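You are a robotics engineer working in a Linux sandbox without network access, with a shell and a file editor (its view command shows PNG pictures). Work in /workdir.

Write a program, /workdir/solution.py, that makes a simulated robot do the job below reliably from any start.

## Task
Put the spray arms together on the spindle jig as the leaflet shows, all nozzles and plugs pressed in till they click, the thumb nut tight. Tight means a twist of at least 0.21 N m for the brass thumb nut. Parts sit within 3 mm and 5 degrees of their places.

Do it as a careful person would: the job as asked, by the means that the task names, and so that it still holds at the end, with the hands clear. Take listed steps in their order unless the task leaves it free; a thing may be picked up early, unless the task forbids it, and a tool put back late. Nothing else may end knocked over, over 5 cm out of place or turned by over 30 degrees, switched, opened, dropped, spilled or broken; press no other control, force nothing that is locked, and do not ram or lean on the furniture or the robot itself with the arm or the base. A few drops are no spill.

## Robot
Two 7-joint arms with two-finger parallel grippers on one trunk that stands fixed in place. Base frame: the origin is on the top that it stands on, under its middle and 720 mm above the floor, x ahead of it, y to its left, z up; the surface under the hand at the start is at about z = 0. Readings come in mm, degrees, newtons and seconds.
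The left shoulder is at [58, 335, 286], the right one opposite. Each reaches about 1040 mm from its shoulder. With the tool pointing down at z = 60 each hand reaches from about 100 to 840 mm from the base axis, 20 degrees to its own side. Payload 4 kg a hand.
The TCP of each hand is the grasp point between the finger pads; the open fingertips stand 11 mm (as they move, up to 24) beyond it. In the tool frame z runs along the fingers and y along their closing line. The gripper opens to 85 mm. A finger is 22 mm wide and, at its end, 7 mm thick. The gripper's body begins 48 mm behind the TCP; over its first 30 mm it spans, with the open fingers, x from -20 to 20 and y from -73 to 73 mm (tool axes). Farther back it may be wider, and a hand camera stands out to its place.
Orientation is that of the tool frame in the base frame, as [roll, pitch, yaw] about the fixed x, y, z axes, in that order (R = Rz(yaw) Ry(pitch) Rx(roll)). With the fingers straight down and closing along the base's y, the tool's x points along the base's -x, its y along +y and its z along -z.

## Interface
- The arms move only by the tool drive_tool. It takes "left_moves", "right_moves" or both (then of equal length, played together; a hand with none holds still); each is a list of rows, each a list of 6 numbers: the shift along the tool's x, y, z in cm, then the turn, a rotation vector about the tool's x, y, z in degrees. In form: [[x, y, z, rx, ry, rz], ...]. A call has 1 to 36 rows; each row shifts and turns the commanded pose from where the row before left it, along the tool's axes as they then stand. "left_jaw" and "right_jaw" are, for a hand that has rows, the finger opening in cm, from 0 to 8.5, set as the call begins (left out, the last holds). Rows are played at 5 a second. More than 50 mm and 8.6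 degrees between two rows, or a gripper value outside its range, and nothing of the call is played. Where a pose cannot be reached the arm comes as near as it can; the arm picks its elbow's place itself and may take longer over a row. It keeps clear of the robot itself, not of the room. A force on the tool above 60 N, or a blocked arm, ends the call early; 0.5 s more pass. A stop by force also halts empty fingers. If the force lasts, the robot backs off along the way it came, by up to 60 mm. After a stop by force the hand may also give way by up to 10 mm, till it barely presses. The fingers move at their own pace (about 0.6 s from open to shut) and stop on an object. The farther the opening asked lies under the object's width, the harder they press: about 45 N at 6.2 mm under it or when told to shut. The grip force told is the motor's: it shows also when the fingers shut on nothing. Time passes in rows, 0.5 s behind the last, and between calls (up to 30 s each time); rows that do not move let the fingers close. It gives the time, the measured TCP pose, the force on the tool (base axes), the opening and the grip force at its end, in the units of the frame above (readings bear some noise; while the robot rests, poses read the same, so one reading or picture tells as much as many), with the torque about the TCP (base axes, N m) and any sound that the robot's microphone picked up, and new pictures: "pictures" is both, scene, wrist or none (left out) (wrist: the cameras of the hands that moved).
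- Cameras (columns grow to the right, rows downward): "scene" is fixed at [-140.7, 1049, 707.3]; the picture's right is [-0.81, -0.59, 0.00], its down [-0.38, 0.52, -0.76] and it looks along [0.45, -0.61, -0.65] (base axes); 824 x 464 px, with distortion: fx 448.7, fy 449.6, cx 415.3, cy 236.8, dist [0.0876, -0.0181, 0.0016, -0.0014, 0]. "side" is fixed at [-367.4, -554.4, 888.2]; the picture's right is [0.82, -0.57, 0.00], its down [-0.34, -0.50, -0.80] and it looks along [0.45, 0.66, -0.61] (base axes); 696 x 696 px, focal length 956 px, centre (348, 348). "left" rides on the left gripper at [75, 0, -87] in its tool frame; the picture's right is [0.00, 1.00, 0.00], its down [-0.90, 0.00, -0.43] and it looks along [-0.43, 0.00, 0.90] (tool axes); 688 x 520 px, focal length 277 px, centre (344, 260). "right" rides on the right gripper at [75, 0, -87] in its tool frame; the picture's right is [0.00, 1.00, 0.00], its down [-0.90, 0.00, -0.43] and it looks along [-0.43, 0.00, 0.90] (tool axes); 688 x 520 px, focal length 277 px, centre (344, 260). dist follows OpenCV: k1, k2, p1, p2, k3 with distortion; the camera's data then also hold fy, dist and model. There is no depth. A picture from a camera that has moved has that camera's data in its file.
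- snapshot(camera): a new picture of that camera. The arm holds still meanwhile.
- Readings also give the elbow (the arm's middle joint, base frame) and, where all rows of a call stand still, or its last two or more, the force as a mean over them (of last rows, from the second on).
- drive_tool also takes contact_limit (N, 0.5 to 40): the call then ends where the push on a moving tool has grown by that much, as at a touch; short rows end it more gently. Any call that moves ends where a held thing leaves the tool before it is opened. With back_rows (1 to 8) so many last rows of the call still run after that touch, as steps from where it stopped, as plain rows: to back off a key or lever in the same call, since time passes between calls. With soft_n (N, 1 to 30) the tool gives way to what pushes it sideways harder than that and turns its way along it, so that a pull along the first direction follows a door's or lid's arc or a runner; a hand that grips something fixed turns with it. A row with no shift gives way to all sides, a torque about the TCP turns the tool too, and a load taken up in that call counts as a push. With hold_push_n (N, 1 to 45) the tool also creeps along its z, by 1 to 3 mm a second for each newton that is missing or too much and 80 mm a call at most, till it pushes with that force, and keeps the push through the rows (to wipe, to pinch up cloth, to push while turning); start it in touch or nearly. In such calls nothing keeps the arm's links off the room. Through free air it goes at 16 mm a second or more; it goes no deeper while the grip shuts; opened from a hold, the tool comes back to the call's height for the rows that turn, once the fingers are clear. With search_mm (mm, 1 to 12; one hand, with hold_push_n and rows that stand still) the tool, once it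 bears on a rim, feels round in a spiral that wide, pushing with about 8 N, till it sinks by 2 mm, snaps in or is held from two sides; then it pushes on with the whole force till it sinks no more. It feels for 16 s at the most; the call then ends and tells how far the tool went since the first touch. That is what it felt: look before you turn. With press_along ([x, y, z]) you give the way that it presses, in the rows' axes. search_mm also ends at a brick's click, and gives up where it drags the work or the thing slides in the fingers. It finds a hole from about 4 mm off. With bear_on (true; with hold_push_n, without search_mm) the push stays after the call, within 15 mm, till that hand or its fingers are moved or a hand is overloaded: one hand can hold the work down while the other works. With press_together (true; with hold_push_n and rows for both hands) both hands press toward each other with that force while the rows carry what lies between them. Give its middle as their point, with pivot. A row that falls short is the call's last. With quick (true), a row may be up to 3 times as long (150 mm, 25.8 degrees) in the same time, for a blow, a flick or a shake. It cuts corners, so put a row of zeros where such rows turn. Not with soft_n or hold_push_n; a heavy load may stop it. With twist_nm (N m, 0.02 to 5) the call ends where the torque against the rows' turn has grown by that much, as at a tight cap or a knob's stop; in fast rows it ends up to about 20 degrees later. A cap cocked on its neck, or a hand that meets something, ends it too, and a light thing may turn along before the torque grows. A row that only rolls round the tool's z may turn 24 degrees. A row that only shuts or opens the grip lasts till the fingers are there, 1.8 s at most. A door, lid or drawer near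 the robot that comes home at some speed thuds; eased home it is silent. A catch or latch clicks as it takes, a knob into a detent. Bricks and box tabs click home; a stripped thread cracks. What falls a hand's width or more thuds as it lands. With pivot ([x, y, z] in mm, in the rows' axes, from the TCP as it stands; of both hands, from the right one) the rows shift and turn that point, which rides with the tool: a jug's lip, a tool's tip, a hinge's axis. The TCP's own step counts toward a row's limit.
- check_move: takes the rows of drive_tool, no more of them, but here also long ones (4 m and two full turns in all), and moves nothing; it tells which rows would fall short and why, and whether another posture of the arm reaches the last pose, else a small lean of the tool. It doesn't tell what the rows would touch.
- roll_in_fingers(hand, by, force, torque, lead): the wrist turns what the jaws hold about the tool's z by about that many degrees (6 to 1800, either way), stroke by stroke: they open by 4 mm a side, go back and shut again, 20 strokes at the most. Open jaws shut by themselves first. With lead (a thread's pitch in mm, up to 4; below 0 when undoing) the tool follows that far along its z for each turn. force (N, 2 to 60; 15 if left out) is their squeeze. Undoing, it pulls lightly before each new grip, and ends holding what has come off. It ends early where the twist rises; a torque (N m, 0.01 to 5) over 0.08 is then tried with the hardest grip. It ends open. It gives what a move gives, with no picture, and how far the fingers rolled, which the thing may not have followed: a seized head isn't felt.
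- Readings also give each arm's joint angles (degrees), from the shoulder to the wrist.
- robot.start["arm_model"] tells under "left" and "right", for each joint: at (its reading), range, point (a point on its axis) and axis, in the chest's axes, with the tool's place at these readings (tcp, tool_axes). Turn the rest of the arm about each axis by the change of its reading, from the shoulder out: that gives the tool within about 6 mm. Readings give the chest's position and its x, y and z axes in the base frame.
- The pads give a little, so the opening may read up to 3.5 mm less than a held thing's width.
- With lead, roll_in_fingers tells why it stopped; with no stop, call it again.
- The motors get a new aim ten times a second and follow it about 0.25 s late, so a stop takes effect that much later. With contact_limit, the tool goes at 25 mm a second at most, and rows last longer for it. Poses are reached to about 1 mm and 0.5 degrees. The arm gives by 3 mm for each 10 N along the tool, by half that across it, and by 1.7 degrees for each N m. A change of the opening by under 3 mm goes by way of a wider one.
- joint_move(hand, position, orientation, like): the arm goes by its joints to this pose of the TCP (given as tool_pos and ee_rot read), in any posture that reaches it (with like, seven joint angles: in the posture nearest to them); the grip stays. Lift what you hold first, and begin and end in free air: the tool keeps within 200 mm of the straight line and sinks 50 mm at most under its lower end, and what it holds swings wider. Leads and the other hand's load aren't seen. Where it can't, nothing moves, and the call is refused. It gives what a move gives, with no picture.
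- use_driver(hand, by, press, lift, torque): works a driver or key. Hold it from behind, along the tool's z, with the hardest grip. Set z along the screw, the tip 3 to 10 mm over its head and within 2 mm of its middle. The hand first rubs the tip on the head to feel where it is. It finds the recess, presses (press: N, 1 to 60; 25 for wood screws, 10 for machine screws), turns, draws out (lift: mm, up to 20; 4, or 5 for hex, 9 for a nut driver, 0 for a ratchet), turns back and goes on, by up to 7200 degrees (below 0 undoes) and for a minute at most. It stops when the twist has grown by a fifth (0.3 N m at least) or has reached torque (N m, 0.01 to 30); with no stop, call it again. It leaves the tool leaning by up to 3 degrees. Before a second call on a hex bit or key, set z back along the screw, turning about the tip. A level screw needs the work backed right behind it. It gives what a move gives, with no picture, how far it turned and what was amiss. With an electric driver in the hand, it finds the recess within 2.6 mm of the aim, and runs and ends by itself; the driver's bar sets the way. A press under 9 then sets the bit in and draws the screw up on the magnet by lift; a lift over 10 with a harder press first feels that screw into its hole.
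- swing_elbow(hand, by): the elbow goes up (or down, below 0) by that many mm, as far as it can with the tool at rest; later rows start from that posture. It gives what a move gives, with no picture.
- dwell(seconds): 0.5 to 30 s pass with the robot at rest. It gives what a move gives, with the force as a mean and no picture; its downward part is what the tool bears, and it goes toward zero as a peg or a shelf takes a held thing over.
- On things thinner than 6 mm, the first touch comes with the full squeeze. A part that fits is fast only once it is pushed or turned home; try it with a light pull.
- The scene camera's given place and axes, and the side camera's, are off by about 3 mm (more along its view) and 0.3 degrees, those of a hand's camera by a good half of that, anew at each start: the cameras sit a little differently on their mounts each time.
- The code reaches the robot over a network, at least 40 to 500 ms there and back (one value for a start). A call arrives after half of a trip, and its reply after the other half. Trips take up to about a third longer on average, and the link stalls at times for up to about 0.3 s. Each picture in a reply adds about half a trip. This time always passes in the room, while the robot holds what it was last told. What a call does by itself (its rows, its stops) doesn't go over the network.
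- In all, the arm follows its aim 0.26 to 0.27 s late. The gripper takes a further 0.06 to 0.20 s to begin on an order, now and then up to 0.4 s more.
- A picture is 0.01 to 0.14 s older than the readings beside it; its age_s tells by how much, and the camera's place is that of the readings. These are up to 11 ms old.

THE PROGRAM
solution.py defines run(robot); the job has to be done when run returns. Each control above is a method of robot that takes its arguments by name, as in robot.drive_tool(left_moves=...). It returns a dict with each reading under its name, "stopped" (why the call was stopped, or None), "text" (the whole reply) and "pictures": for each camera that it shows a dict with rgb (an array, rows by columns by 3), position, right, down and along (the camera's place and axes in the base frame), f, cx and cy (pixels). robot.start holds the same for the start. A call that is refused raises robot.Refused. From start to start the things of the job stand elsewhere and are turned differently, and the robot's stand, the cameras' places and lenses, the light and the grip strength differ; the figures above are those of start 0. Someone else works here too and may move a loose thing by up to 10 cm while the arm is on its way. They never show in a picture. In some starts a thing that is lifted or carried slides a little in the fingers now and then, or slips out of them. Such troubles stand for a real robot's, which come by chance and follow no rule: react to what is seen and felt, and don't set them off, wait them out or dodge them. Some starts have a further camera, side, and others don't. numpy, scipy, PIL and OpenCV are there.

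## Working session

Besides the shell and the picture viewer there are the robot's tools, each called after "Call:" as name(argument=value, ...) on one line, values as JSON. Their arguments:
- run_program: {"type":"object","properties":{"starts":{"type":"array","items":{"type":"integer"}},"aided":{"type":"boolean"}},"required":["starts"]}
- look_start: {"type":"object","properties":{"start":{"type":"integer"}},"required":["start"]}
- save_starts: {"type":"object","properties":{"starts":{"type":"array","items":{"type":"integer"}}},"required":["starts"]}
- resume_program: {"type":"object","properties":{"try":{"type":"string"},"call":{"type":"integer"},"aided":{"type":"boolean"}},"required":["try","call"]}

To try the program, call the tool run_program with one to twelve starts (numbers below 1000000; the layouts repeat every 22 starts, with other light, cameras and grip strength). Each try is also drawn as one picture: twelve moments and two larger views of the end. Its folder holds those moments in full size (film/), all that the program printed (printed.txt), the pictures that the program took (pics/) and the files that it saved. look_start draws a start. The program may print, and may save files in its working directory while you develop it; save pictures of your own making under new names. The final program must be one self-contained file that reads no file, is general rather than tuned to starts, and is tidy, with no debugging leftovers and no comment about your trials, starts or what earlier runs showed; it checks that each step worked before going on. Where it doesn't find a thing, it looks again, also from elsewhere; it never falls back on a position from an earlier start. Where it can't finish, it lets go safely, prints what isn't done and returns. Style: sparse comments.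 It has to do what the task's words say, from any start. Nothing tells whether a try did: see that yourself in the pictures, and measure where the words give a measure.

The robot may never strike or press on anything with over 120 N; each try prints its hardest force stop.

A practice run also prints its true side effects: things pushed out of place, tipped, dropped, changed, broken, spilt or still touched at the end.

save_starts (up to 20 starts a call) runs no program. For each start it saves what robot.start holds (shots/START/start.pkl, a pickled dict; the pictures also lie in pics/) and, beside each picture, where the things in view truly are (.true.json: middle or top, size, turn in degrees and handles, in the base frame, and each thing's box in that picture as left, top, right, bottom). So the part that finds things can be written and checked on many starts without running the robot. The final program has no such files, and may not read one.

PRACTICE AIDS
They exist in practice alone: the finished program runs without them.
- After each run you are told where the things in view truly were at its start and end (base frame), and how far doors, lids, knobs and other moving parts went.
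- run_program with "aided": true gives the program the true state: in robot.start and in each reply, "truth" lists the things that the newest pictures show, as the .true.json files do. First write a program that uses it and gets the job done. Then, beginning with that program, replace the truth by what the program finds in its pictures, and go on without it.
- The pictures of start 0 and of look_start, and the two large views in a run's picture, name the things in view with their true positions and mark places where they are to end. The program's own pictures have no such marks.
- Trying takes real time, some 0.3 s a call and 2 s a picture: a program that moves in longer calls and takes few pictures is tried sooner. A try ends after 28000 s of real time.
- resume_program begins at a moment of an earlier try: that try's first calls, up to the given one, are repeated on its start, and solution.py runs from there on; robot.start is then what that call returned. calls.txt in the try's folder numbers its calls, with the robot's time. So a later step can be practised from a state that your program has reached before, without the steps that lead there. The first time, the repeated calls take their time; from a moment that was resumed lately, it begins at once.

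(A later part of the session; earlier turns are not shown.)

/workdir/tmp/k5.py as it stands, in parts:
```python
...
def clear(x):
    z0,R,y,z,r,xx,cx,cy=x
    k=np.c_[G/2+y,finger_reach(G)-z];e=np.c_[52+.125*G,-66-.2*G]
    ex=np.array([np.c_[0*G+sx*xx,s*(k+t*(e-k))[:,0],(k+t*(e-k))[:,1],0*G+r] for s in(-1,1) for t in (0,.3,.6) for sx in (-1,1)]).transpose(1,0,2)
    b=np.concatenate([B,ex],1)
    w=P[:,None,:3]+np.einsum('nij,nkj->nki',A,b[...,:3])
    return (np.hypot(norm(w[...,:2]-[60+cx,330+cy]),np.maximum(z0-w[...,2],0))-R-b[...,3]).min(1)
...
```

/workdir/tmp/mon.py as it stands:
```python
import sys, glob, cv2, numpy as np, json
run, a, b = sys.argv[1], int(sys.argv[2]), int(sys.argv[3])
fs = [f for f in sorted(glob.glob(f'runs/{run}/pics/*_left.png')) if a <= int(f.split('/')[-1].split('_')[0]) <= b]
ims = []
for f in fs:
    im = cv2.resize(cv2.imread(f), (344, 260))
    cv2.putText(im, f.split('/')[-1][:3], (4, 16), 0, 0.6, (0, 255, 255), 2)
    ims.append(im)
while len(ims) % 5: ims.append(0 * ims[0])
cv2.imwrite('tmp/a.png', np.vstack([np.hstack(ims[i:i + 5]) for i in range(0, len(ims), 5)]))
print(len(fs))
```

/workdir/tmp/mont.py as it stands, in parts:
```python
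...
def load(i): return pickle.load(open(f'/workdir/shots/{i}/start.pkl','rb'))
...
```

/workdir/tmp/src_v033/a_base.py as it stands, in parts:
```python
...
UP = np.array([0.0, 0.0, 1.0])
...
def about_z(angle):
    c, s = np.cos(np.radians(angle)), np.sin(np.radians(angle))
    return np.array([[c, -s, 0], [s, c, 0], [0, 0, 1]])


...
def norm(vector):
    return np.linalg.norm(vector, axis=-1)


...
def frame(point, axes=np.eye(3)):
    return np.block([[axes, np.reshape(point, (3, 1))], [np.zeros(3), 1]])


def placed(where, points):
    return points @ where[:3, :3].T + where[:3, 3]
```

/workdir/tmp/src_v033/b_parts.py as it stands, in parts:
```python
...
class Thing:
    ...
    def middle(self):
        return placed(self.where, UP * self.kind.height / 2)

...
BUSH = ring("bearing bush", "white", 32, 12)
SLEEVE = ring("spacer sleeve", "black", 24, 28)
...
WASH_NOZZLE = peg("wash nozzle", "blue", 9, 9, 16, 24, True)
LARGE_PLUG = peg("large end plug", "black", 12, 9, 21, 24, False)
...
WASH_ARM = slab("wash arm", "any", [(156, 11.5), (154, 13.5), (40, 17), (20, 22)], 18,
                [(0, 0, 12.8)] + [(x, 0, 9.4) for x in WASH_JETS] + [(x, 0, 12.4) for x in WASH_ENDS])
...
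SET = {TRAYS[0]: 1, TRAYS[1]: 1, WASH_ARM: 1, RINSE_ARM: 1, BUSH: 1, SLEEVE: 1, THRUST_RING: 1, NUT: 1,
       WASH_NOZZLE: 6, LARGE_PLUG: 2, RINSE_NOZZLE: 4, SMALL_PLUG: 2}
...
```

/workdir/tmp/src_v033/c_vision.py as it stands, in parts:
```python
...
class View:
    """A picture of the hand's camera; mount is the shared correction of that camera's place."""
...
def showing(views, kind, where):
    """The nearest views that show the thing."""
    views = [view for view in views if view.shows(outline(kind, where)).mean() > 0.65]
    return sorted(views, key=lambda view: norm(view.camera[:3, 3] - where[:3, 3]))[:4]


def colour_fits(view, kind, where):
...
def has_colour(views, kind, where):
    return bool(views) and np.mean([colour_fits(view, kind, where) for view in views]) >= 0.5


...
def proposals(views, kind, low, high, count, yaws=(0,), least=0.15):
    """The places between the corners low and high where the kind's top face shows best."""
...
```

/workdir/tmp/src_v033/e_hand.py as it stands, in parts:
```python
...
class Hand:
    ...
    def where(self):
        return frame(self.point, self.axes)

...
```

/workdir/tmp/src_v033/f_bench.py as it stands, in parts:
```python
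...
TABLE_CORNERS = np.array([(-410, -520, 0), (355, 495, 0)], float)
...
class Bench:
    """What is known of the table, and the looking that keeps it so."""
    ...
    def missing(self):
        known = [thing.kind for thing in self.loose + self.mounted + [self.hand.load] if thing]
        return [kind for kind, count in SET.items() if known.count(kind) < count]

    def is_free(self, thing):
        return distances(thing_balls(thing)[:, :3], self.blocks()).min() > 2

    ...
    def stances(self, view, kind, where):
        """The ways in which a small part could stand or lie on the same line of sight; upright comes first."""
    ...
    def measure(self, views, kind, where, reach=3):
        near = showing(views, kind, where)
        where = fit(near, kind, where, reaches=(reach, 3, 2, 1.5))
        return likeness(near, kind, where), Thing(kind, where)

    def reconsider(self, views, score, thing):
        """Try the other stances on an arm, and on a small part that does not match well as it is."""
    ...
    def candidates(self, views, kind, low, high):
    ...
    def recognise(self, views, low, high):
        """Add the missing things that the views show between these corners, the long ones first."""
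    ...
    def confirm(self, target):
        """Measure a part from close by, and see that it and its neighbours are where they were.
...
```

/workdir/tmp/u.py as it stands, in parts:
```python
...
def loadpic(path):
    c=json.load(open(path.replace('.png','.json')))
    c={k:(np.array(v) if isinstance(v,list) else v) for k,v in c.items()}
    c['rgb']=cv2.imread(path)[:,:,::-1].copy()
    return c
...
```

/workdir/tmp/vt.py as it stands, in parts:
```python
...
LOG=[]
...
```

View /workdir/tmp/a.png

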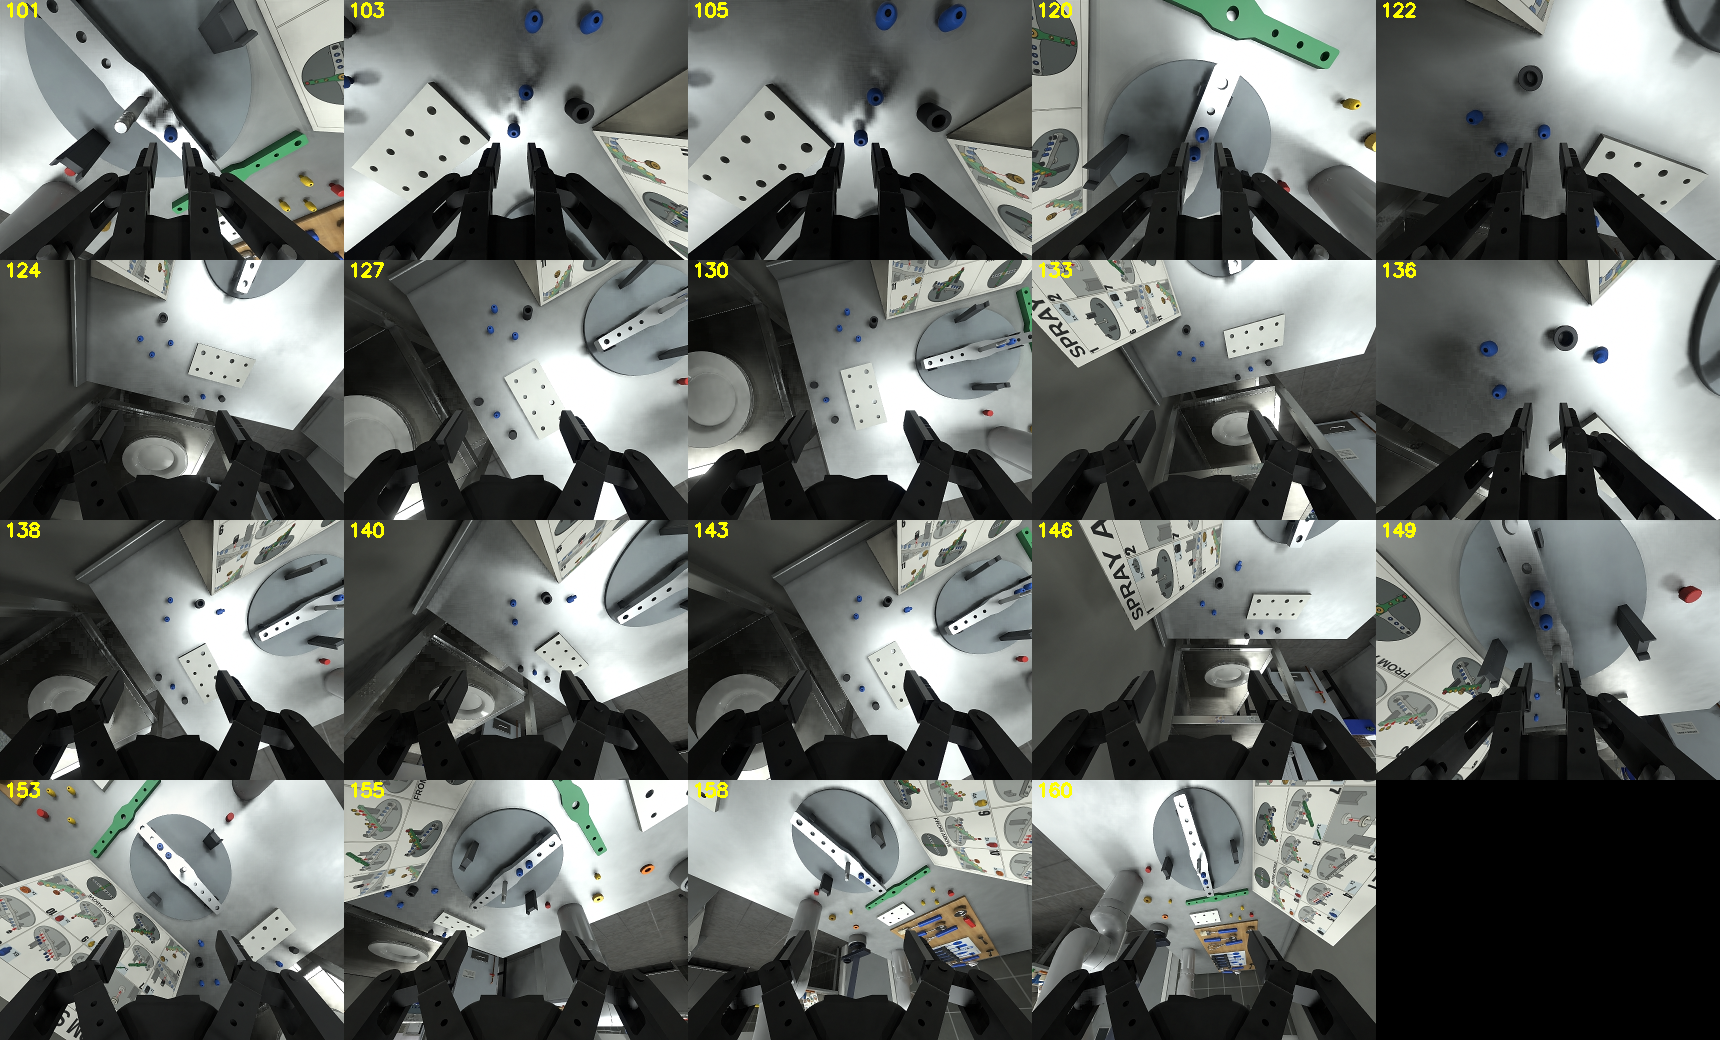

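Call:
run_program(starts=[91])

```text
start 91: the program ran to its end; ended at 1067 s after 459 calls; force stops 0; side effects: none; picture: runs/034_start91/film.png
truly, at the start (base frame, mm): wash arm middle [262.0, 580.0, 9.0], turned 5.0 degrees; rinse arm middle [356.0, 162.0, 8.0], turned 1.0 degrees; bearing bush middle [144.0, 680.0, 6.0], turned 46.0 degrees; spacer sleeve middle [505.0, 621.0, 14.0], turned -163.0 degrees; thrust ring middle [83.0, 91.0, 5.0], turned -162.0 degrees; wash nozzle middle [470.0, 677.0, 12.0], turned 59.0 degrees; wash nozzle middle [555.0, 688.0, 12.0], turned 128.0 degrees; wash nozzle middle [515.0, 723.0, 12.0], turned -21.0 degrees; large end plug middle [258.0, 805.0, 12.0], turned 178.0 degrees; wash nozzle middle [96.0, 684.0, 12.0], turned 13.0 degrees; wash nozzle middle [430.0, 649.0, 12.0], turned -92.0 degrees; wash nozzle middle [321.0, 815.0, 12.0], turned 0.0 degrees; large end plug middle [372.0, 837.0, 12.0], turned -33.0 degrees; rinse nozzle middle [162.0, 195.0, 12.0], turned -4.0 degrees; small end plug middle [160.0, 362.0, 12.0], turned -148.0 degrees; small end plug middle [501.0, 8.0, 12.0], turned -159.0 degrees
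truly, at the end (base frame, mm): wash arm middle [345.0, 370.0, 41.0], turned 90.0 degrees; rinse arm middle [345.0, 370.0, 85.0], turned 0.0 degrees; bearing bush middle [345.0, 370.0, 26.0], turned 5.0 degrees; spacer sleeve middle [345.0, 370.0, 64.0], turned 157.0 degrees; thrust ring middle [346.0, 370.0, 97.0], turned 166.0 degrees; wash nozzle middle [346.0, 291.0, 53.0], turned 55.0 degrees; wash nozzle middle [345.0, 449.0, 53.0], turned 78.0 degrees; wash nozzle middle [345.0, 420.0, 53.0], turned 13.0 degrees; large end plug middle [344.0, 510.0, 53.0], turned 123.0 degrees; wash nozzle middle [345.0, 478.0, 53.0], turned 145.0 degrees; wash nozzle middle [346.0, 320.0, 53.0], turned -140.0 degrees; wash nozzle middle [346.0, 262.0, 53.0], turned -52.0 degrees; large end plug middle [346.0, 230.0, 53.0], turned -39.0 degrees; rinse nozzle middle [260.0, 369.0, 96.0], turned -2.0 degrees; small end plug middle [225.0, 369.0, 96.0], turned 150.0 degrees; small end plug middle [466.0, 370.0, 96.0], turned -82.0 degrees
the wash nozzle was not where it had been seen
the large end plug slipped out of the fingers
the rinse arm was not where it had been seen
The spray arms are assembled and the thumb nut is tight.
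```

```bash
cd /workdir; cat tmp/vt.py; cat tmp/r4.py | head -40; cat runs/033_start91/pics/136_left.json | head -c 900; echo; grep -n "jig \|found\|spare" runs/034_start91/log.txt | head -40
```

```text
import sys,glob,json,time,pickle
exec(''.join(open(f'/workdir/src/{n}.py').read() for n in ('a_base','b_parts','c_vision','d_plan','e_hand','f_bench','g_job')))
LOG=[]
def log(*a): LOG.append(a)
class NoHand: load=None; side='left'
from u import loadpic,grid,save,zoom
np.set_printoptions(precision=2,suppress=True,linewidth=200)
def truth(s):
    T={}
    for f in glob.glob(f'/workdir/shots/{s%22}/pics/*.true.json'):
        for t in json.load(open(f))['things']: T[(t['name'],)+tuple(t['centre'])]=t
    return list(T.values())
def draw(view,items,S=1):
    im=np.ascontiguousarray(cv2.resize(np.uint8(np.clip(view.image,0,255)),None,fx=S,fy=S,interpolation=cv2.INTER_CUBIC))
    for kind,where in items:
        p,_=contours(view,kind,where)
        for x,y in (view.pixels(p)+.5)*S-.5: cv2.circle(im,(int(x*16),int(y*16)),8,(255,0,255),-1,cv2.LINE_AA,4)
    return im
def survey(s,run='017'):
    jig,mount=pickle.load(open(f'/workdir/runs/{run}_start{s}/jig.pkl','rb'))
    vs=[]
    for f in sorted(glob.glob(f'/workdir/runs/{run}_start{s}/pics/*_left.png'))[-12:]:
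        v=View(loadpic(f),85,mount)
        v.hide(screens(jig,jig))
        vs.append(v)
    return jig,vs
STARTS=(30,32,34,35,36,37,38,39,40,41,42,43)
from vt import *
import re
L={s%22:v for s,v in pickle.load(open('layouts.pkl','rb')).items()}
def run_views(folder,first=1,last=13):
    line=[l for l in open(folder+'/log.txt') if l.startswith('jig')][0]
    v=[float(x) for x in re.findall(r'-?\d+\.?\d*(?:e-?\d+)?',line)]
    jig=frame((v[0],v[1],0),about_z(v[2]));mount=np.array(v[3:9])
    vs=[]
    for f in sorted(glob.glob(folder+'/pics/*_left.png'))[1:][first:last]:
        w=View(loadpic(f),85,mount);w.hide(screens(jig,jig));vs.append(w)
    return jig,mount,vs
if __name__=='__main__':
  for s in (0,1,2,3,4,5,6,7,9,11):
    jig,mount,vs=run_views(f'/workdir/runs/020_start{s}')
    b=Bench(NoHand());b.jig=jig;LOG.clear();t0=time.time()
    b.recognise(vs,*placed(jig,TABLE_CORNERS)[:,:2])
    print(s,round(time.time()-t0),'missing',[k.name for k in b.missing()],flush=True)
    L[s]=(jig,[(x.kind.name,x.kind.length,x.where) for x in b.loose])
  pickle.dump(L,open('layouts22.pkl','wb'))
{"position": [526.4, 628.8, 168.1], "right": [-0.7001, -0.714, 0.0004], "down": [-0.6458, 0.6335, 0.4261], "along": [-0.3045, 0.2982, -0.9046], "f": 277.2, "cx": 344.0, "cy": 260.0, "age_s": 0.033}
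11:jig [345.3  369.84] 0.0048588350683774085 [ 2.08 -0.06 -5.27  0.27  0.08 -0.08] [0.86 0.85 0.82 0.85]
31:found rinse arm [356.8 162.6  -0. ] 0.87 1
32:found tray [302.3 705.   -0. ] 0.86 1
33:found tray [279.4  35.2  -0. ] 0.8 1
34:found wash arm [261.8 579.9  -0. ] 0.79 1
35:found wash nozzle [555.4 688.5  -0. ] 0.97 1
36:found wash nozzle [515.1 722.8  -0. ] 0.96 1
37:found wash nozzle [470.7 677.1  -0. ] 0.94 1
38:found wash nozzle [430.4 649.6  -0. ] 0.94 1
39:found wash nozzle [321.2 814.8  -0. ] 0.93 1
40:found wash nozzle [ 96.6 683.3  -0. ] 0.93 1
41:found large end plug [258.2 804.8  -0. ] 0.92 1
42:found thumb nut [ 71.7 227.3  -0. ] 0.9 1
43:found spacer sleeve [505.7 621.6  -0. ] 0.9 1
44:found large end plug [372.3 837.3  -0. ] 0.9 1
45:found small end plug [501.4   8.2   0. ] 0.89 1
46:found small end plug [160.4 361.3  -0. ] 0.87 1
47:found rinse nozzle [461.7  71.3   0. ] 0.87 1
48:found thrust ring [83.4 90.9 -0. ] 0.85 1
49:found rinse nozzle [445.6  -3.9   0. ] 0.82 1
50:found rinse nozzle [405.4  29.8   0. ] 0.81 1
51:found rinse nozzle [162.  195.3  -0. ] 0.81 1
52:found bearing bush [144.4 679.9  -0. ] 0.77 1
116:found wash nozzle [176.  676.3  24. ] 0.77 -1
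330:jig again [-0.05  0.03] [0. 0.] [0.83 0.83 0.83]
338:found large end plug [376.1 566.1  24. ] 0.86 -1
459:found rinse arm [356.8 162.2  -0. ] 0.9 1
```

```bash
cd /workdir/tmp; cat > rp91.py <<'E'
from vt import *
F='/workdir/runs/033_start91/pics/%03d_left.png'
jig=frame((345.3,369.84,0));mount=np.array([2.08,-0.06,-5.27,0.27,0.08,-0.08])
class H(NoHand):
    def look(self): return View(loadpic(F%self.n),self.gap,mount)
h=H();b=Bench(h);b.jig=b.station=jig
def V(n,gap=85):
    h.n,h.gap=n,gap
    return b.look()
def show():
    for l in LOG: print('    ',*l)
    LOG.clear()
def state(): print('  loose',[(t.kind.name[:11],t.middle.round().astype(int).tolist(),t.stance) for t in b.loose if t.kind in (WASH_NOZZLE,SLEEVE,LARGE_PLUG)],'missing',[k.name for k in b.missing()])
if __name__=='__main__':
    b.recognise([V(n) for n in (10,13,15,18,20,23,25,28,30,33,35,40)],*placed(jig,TABLE_CORNERS)[:,:2]);LOG.clear()
    b.loose=[t for t in b.loose if t.kind not in (BUSH,WASH_ARM) and not (t.kind is WASH_NOZZLE and (t.middle[0]<100 or abs(t.middle[0]-430)<5))]
    arm=Thing(WASH_ARM,jig@frame(UP*32,about_z(90)))
    b.mounted=[Thing(BUSH,jig@frame(UP*20)),arm]+[Thing(WASH_NOZZLE,arm.where@frame((x,0,9))) for x in (-50,-79)]
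    state()
    pickle.dump(([(t.kind.name,t.kind.length,t.where) for t in b.loose],[(t.kind.name,t.kind.length,t.where) for t in b.mounted]),open('s91.pkl','wb'))
    for n in (122,124,127,130,133,136,138,140,143,146,149,153,155,158,160,163,165,170,172,174,177,179,182,186,188,204,207,209,213,216,219,221,223,225,227,230,232,234,237,239):
        c=json.load(open(F.replace('.png','.json')%n)); p=np.array(c['position']);a=np.array(c['along']);d=np.array(c['down'])
        z=0.9*a+0.43*d*-1*-1
        print(n,p,'looks at',(p-a*p[2]/a[2])[:2].round())
E
python rp91.py
```

```text
  loose [('wash nozzle', [555, 689, 12], 1), ('wash nozzle', [515, 723, 12], 1), ('large end p', [258, 805, 12], 1), ('wash nozzle', [321, 815, 12], 1), ('large end p', [373, 837, 12], 1), ('wash nozzle', [471, 677, 12], 1), ('spacer slee', [506, 621, 14], 1)] missing []
122 [495.5 605.8 167.3] looks at [466. 681.]
124 [478.5 634.2 422.5] looks at [429. 828.]
127 [355.3 742.6 358.6] looks at [352. 745.]
130 [327.9 713.1 418.7] looks at [323. 714.]
133 [425.3 531.6 469.9] looks at [522. 877.]
136 [526.4 628.8 168.1] looks at [470. 684.]
138 [511.3 710.6 421.2] looks at [425. 761.]
140 [635.1 604.  361.9] looks at [436. 801.]
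143 [424.9 763.6 418.2] looks at [423. 766.]
146 [553.5 438.6 421.7] looks at [553. 949.]
149 [317.7 234.6 190.8] looks at [376. 418.]
153 [379.2 364.7 419.6] looks at [450. 433.]
155 [485.1 193.3 327.1] looks at [205. 474.]
158 [509.1 493.1 383.1] looks at [182. 166.]
160 [413.  575.7 423.5] looks at [280.  82.]
163 [342.3 571.1 260.8] looks at [337.  70.]
165 [458.3 433.4 263.8] looks at [182. 272.]
170 [343.4 189.5 232.2] looks at [345. 637.]
172 [540.  321.5 235.9] looks at [220. 640.]
174 [467.8 449.9 269.3] looks at [270. 503.]
177 [455.5 708.   92.2] looks at [459. 506.]
179 [535.  640.3 321.8] looks at [404. 566.]
182 [461.  544.4 264.2] looks at [460. 542.]
186 [446.6 508.4 157.3] looks at [457. 582.]
188 [443.5 510.9 138.5] looks at [458. 575.]
204 [451.4 460.2  89.2] looks at [439. 654.]
207 [512.5 657.2 306. ] looks at [346. 489.]
209 [348.6 752.7 206.9] looks at [547. 409.]
213 [304.9 189.5 148.6] looks at [416. 499.]
216 [346.2 139.8 276. ] looks at [349. 475.]
219 [470.6 374.3 241.9] looks at [217. 227.]
221 [498.1 215.4 296. ] looks at [190. 393.]
223 [414.7  45.7 286.7] looks at [271. 579.]
225 [502.2  36.9 277.1] looks at [267. 275.]
227 [524.7 194.8 241.4] looks at [242. 116.]
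230 [480.1 308.9 137.8] looks at [ 69. 307.]
232 [408.  517.8 238.2] looks at [289.  76.]
234 [304.  494.3 207.2] looks at [408. 111.]
237 [439.4 156.6 292.7] looks at [263. 466.]
239 [284.5  51.4 289.7] looks at [425. 586.]
```

```bash
cd /workdir/tmp; cat > rp91b.py <<'E'
from rp91 import *
K={(k.name,k.length):k for k in SET}
lo,mo=pickle.load(open('s91.pkl','rb'))
b.loose=[Thing(K[n,l],w) for n,l,w in lo];b.mounted=[Thing(K[n,l],w) for n,l,w in mo]
seq=[]
def look():
    n,g=seq.pop(0);print('  pic',n);return View(loadpic(F%n),g,mount)
h.look=look
b.look_at=lambda *a,**k:b.look()
def near(p): return min(b.loose,key=lambda t:norm(t.middle[:2]-p))
def conf(p,pics):
    seq[:]=[(pics[0],27)]+[(n,85) for n in pics[1:]]
    try: b.confirm(near(p))
    except Trouble as t: print('TROUBLE',t)
    except IndexError: print('out of pics')
    show();state()
conf((471,677),(122,124,127,130,133))
conf((471,677),(136,138,140,143,146))
E
python rp91b.py; cd ..; python tmp/mon.py 033_start91 163 240
```

```text
  pic 122
        beside wash nozzle [-0.2  -0.43] [0.8 0.8]
        confirm wash nozzle [-0.01 -0.4 ] [0.94 0.94]
        beside spacer sleeve [-0.03 -0.49] [0.93 0.93 0.92 0.42]
  loose [('wash nozzle', [555, 689, 12], 1), ('wash nozzle', [515, 723, 12], 1), ('large end p', [258, 805, 12], 1), ('wash nozzle', [321, 815, 12], 1), ('large end p', [373, 837, 12], 1), ('wash nozzle', [471, 677, 12], 1), ('spacer slee', [506, 621, 14], 1)] missing []
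  pic 136
  pic 138
  pic 140
  pic 143
TROUBLE the wash nozzle was not where it had been seen
        beside wash nozzle [-0.17 -0.12] [0.95 0.95]
        beside wash nozzle [-0.36 -0.05] [0.89 0.89]
        confirm wash nozzle [0.02 0.12] [0 0]
        beside spacer sleeve [ 0.07 -0.07] [0.91 0.91 0.92 0.42]
     found wash nozzle [347.3 307.8  50. ] 0.66 1
  loose [('wash nozzle', [555, 689, 12], 1), ('wash nozzle', [515, 723, 12], 1), ('large end p', [258, 805, 12], 1), ('wash nozzle', [321, 815, 12], 1), ('large end p', [373, 837, 12], 1), ('spacer slee', [506, 621, 14], 1), ('wash nozzle', [347, 308, 62], 1)] missing []
25
```

View /workdir/tmp/a.png

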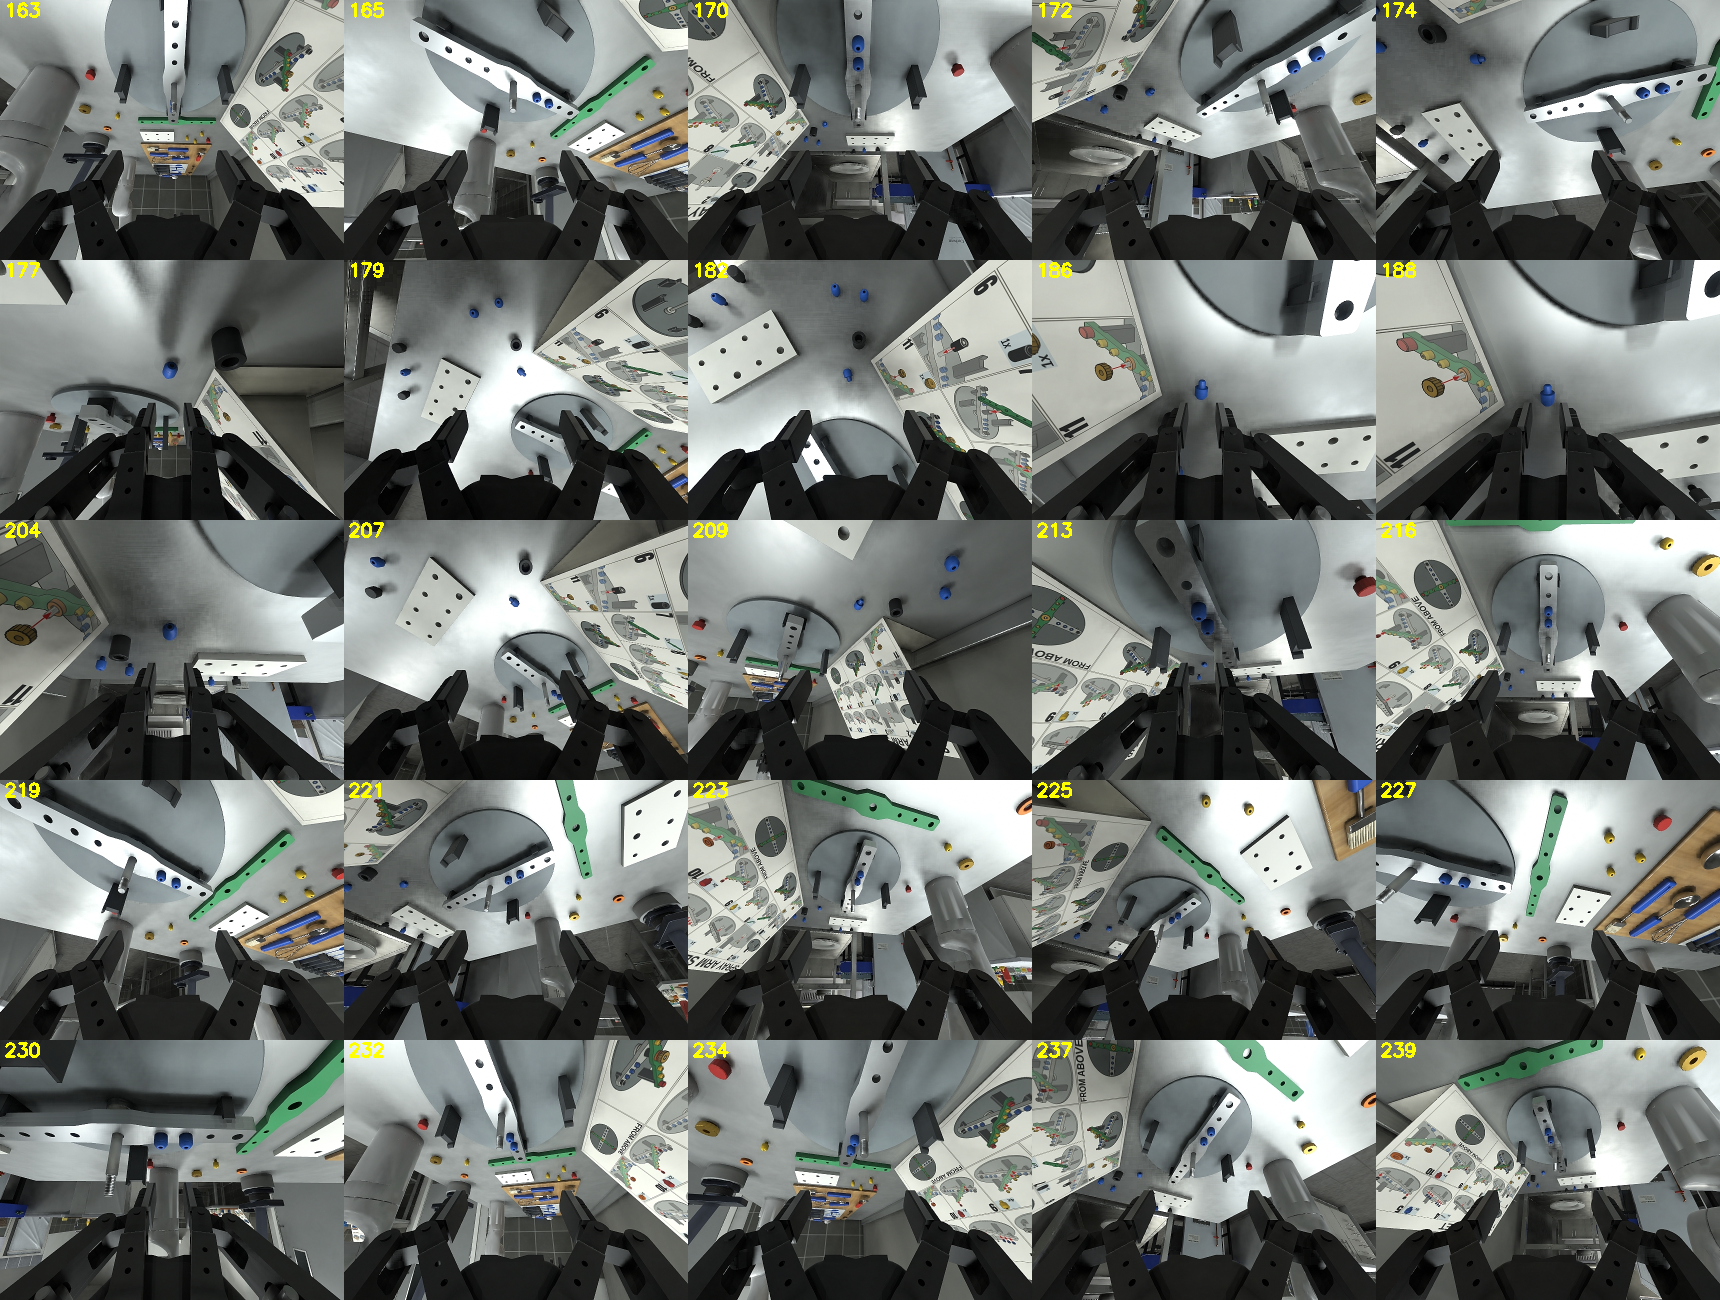

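```bash
cd /workdir/tmp
cat > rp91c.py <<'E'
from rp91 import *
K={(k.name,k.length):k for k in SET}
lo,mo=pickle.load(open('s91.pkl','rb'))
def reset():
    b.loose=[Thing(K[n,l],w) for n,l,w in lo];b.mounted=[Thing(K[n,l],w) for n,l,w in mo]
    b.loose.remove(min(b.loose,key=lambda t:norm(t.middle[:2]-(471,677))))
def opts(pics,spot):
    reset();views=[V(n,g) for n,g in pics];kind=WASH_NOZZLE;spot=np.array(spot);low,high=spot-210,spot+210
    options=[b.measure(views,kind,w) for w in b.candidates(views,kind,low,high) if b.is_free(Thing(kind,w)) and has_colour(showing(views,kind,w),kind,w)]
    options=sorted(options,key=first,reverse=True)
    print(pics,len(options))
    for o in options[:10]:
        r=b.reconsider(views,*o) if o[0]>0.2 else o
        print('    %.2f'%o[0],o[1].middle.round(),'-> %.2f'%r[0],r[1].middle.round(),r[1].stance,len(showing(views,kind,r[1].where)))
if __name__=='__main__':
    opts([(136,27),(138,85),(140,85)],(471,677))
    opts([(136,27),(138,85),(140,85),(143,85)],(471,677))
    opts([(136,27),(138,85),(140,85),(143,85),(146,85)],(471,677))
    opts([(204,27),(207,85),(209,85)],(443,589))
E
python rp91c.py
```

```text
[(136, 27), (138, 85), (140, 85)] 2
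    0.81 [349. 329.  62.] -> 0.81 [349. 329.  62.] 1 1
    0.35 [352. 336.  62.] -> 0.75 [347. 323.  62.] -1 1
[(136, 27), (138, 85), (140, 85), (143, 85)] 4
    0.66 [347. 308.  62.] -> 0.66 [347. 308.  62.] 1 0
    0.62 [349. 329.  62.] -> 0.62 [346. 322.  62.] -1 2
    0.35 [353. 336.  62.] -> 0.60 [346. 323.  62.] -1 2
    0.31 [349. 344.  62.] -> 0.33 [349. 343.  62.] 1 2
[(136, 27), (138, 85), (140, 85), (143, 85), (146, 85)] 4
    0.66 [347. 308.  62.] -> 0.66 [347. 308.  62.] 1 0
    0.62 [349. 329.  62.] -> 0.62 [346. 322.  62.] -1 2
    0.35 [353. 336.  62.] -> 0.60 [346. 323.  62.] -1 2
    0.31 [349. 344.  62.] -> 0.33 [349. 343.  62.] 1 2
[(204, 27), (207, 85), (209, 85)] 5
    0.82 [352. 305.  62.] -> 0.82 [352. 305.  62.] 1 1
    0.82 [352. 305.  62.] -> 0.82 [352. 305.  62.] 1 1
    0.78 [351. 332.  62.] -> 0.78 [351. 332.  62.] 1 1
    0.78 [351. 332.  62.] -> 0.78 [351. 332.  62.] 1 1
    0.22 [538. 698.  12.] -> 0.22 [538. 698.  12.] 1 1
```

```bash
cd /workdir/tmp; cat > rp91d.py <<'E'
from rp91c import *
def dbg(pics,spot,real):
    reset();views=[V(n,g) for n,g in pics];kind=WASH_NOZZLE;spot=np.array(spot);low,high=spot-210,spot+210
    print(pics)
    ps=proposals(views,kind,low,high,200,least=0.05)
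    for k,w in enumerate(ps):
        if norm(w[:2,3]-real)<30:
            near=showing(views,kind,w)
            print('  ',k,w[:2,3],len(near),b.is_free(Thing(kind,w)),[colour_fits(v,kind,w) for v in near])
    w=frame((*real,0));best=max((b.measure(views,kind,x,4) for x in b.stances(showing(views,kind,w)[0],kind,w)),key=first)
    print('  best',round(best[0],2),best[1].middle,best[1].stance)
dbg([(136,27),(138,85),(140,85),(143,85)],(471,677),(456,580))
dbg([(204,27),(207,85),(209,85)],(443,589),(443,589))
E
python rp91d.py
```

```text
[(136, 27), (138, 85), (140, 85), (143, 85)]
   2 [465. 605.] 4 True [np.True_, np.False_, np.False_, np.False_]
   194 [459.  588.5] 4 True [np.False_, np.False_, np.True_, np.True_]
  best 0.67 [457.1  577.46   8.  ] 0
[(204, 27), (207, 85), (209, 85)]
   26 [443. 574.] 3 True [np.True_, np.False_, np.False_]
   37 [459.5 571. ] 3 True [np.False_, np.False_, np.False_]
   117 [426.5 571. ] 3 True [np.False_, np.False_, np.False_]
   142 [429.5 578.5] 3 True [np.False_, np.False_, np.False_]
   165 [428. 586.] 3 True [np.False_, np.False_, np.False_]
  best 0.3 [438.59 599.61   8.  ] 0
```

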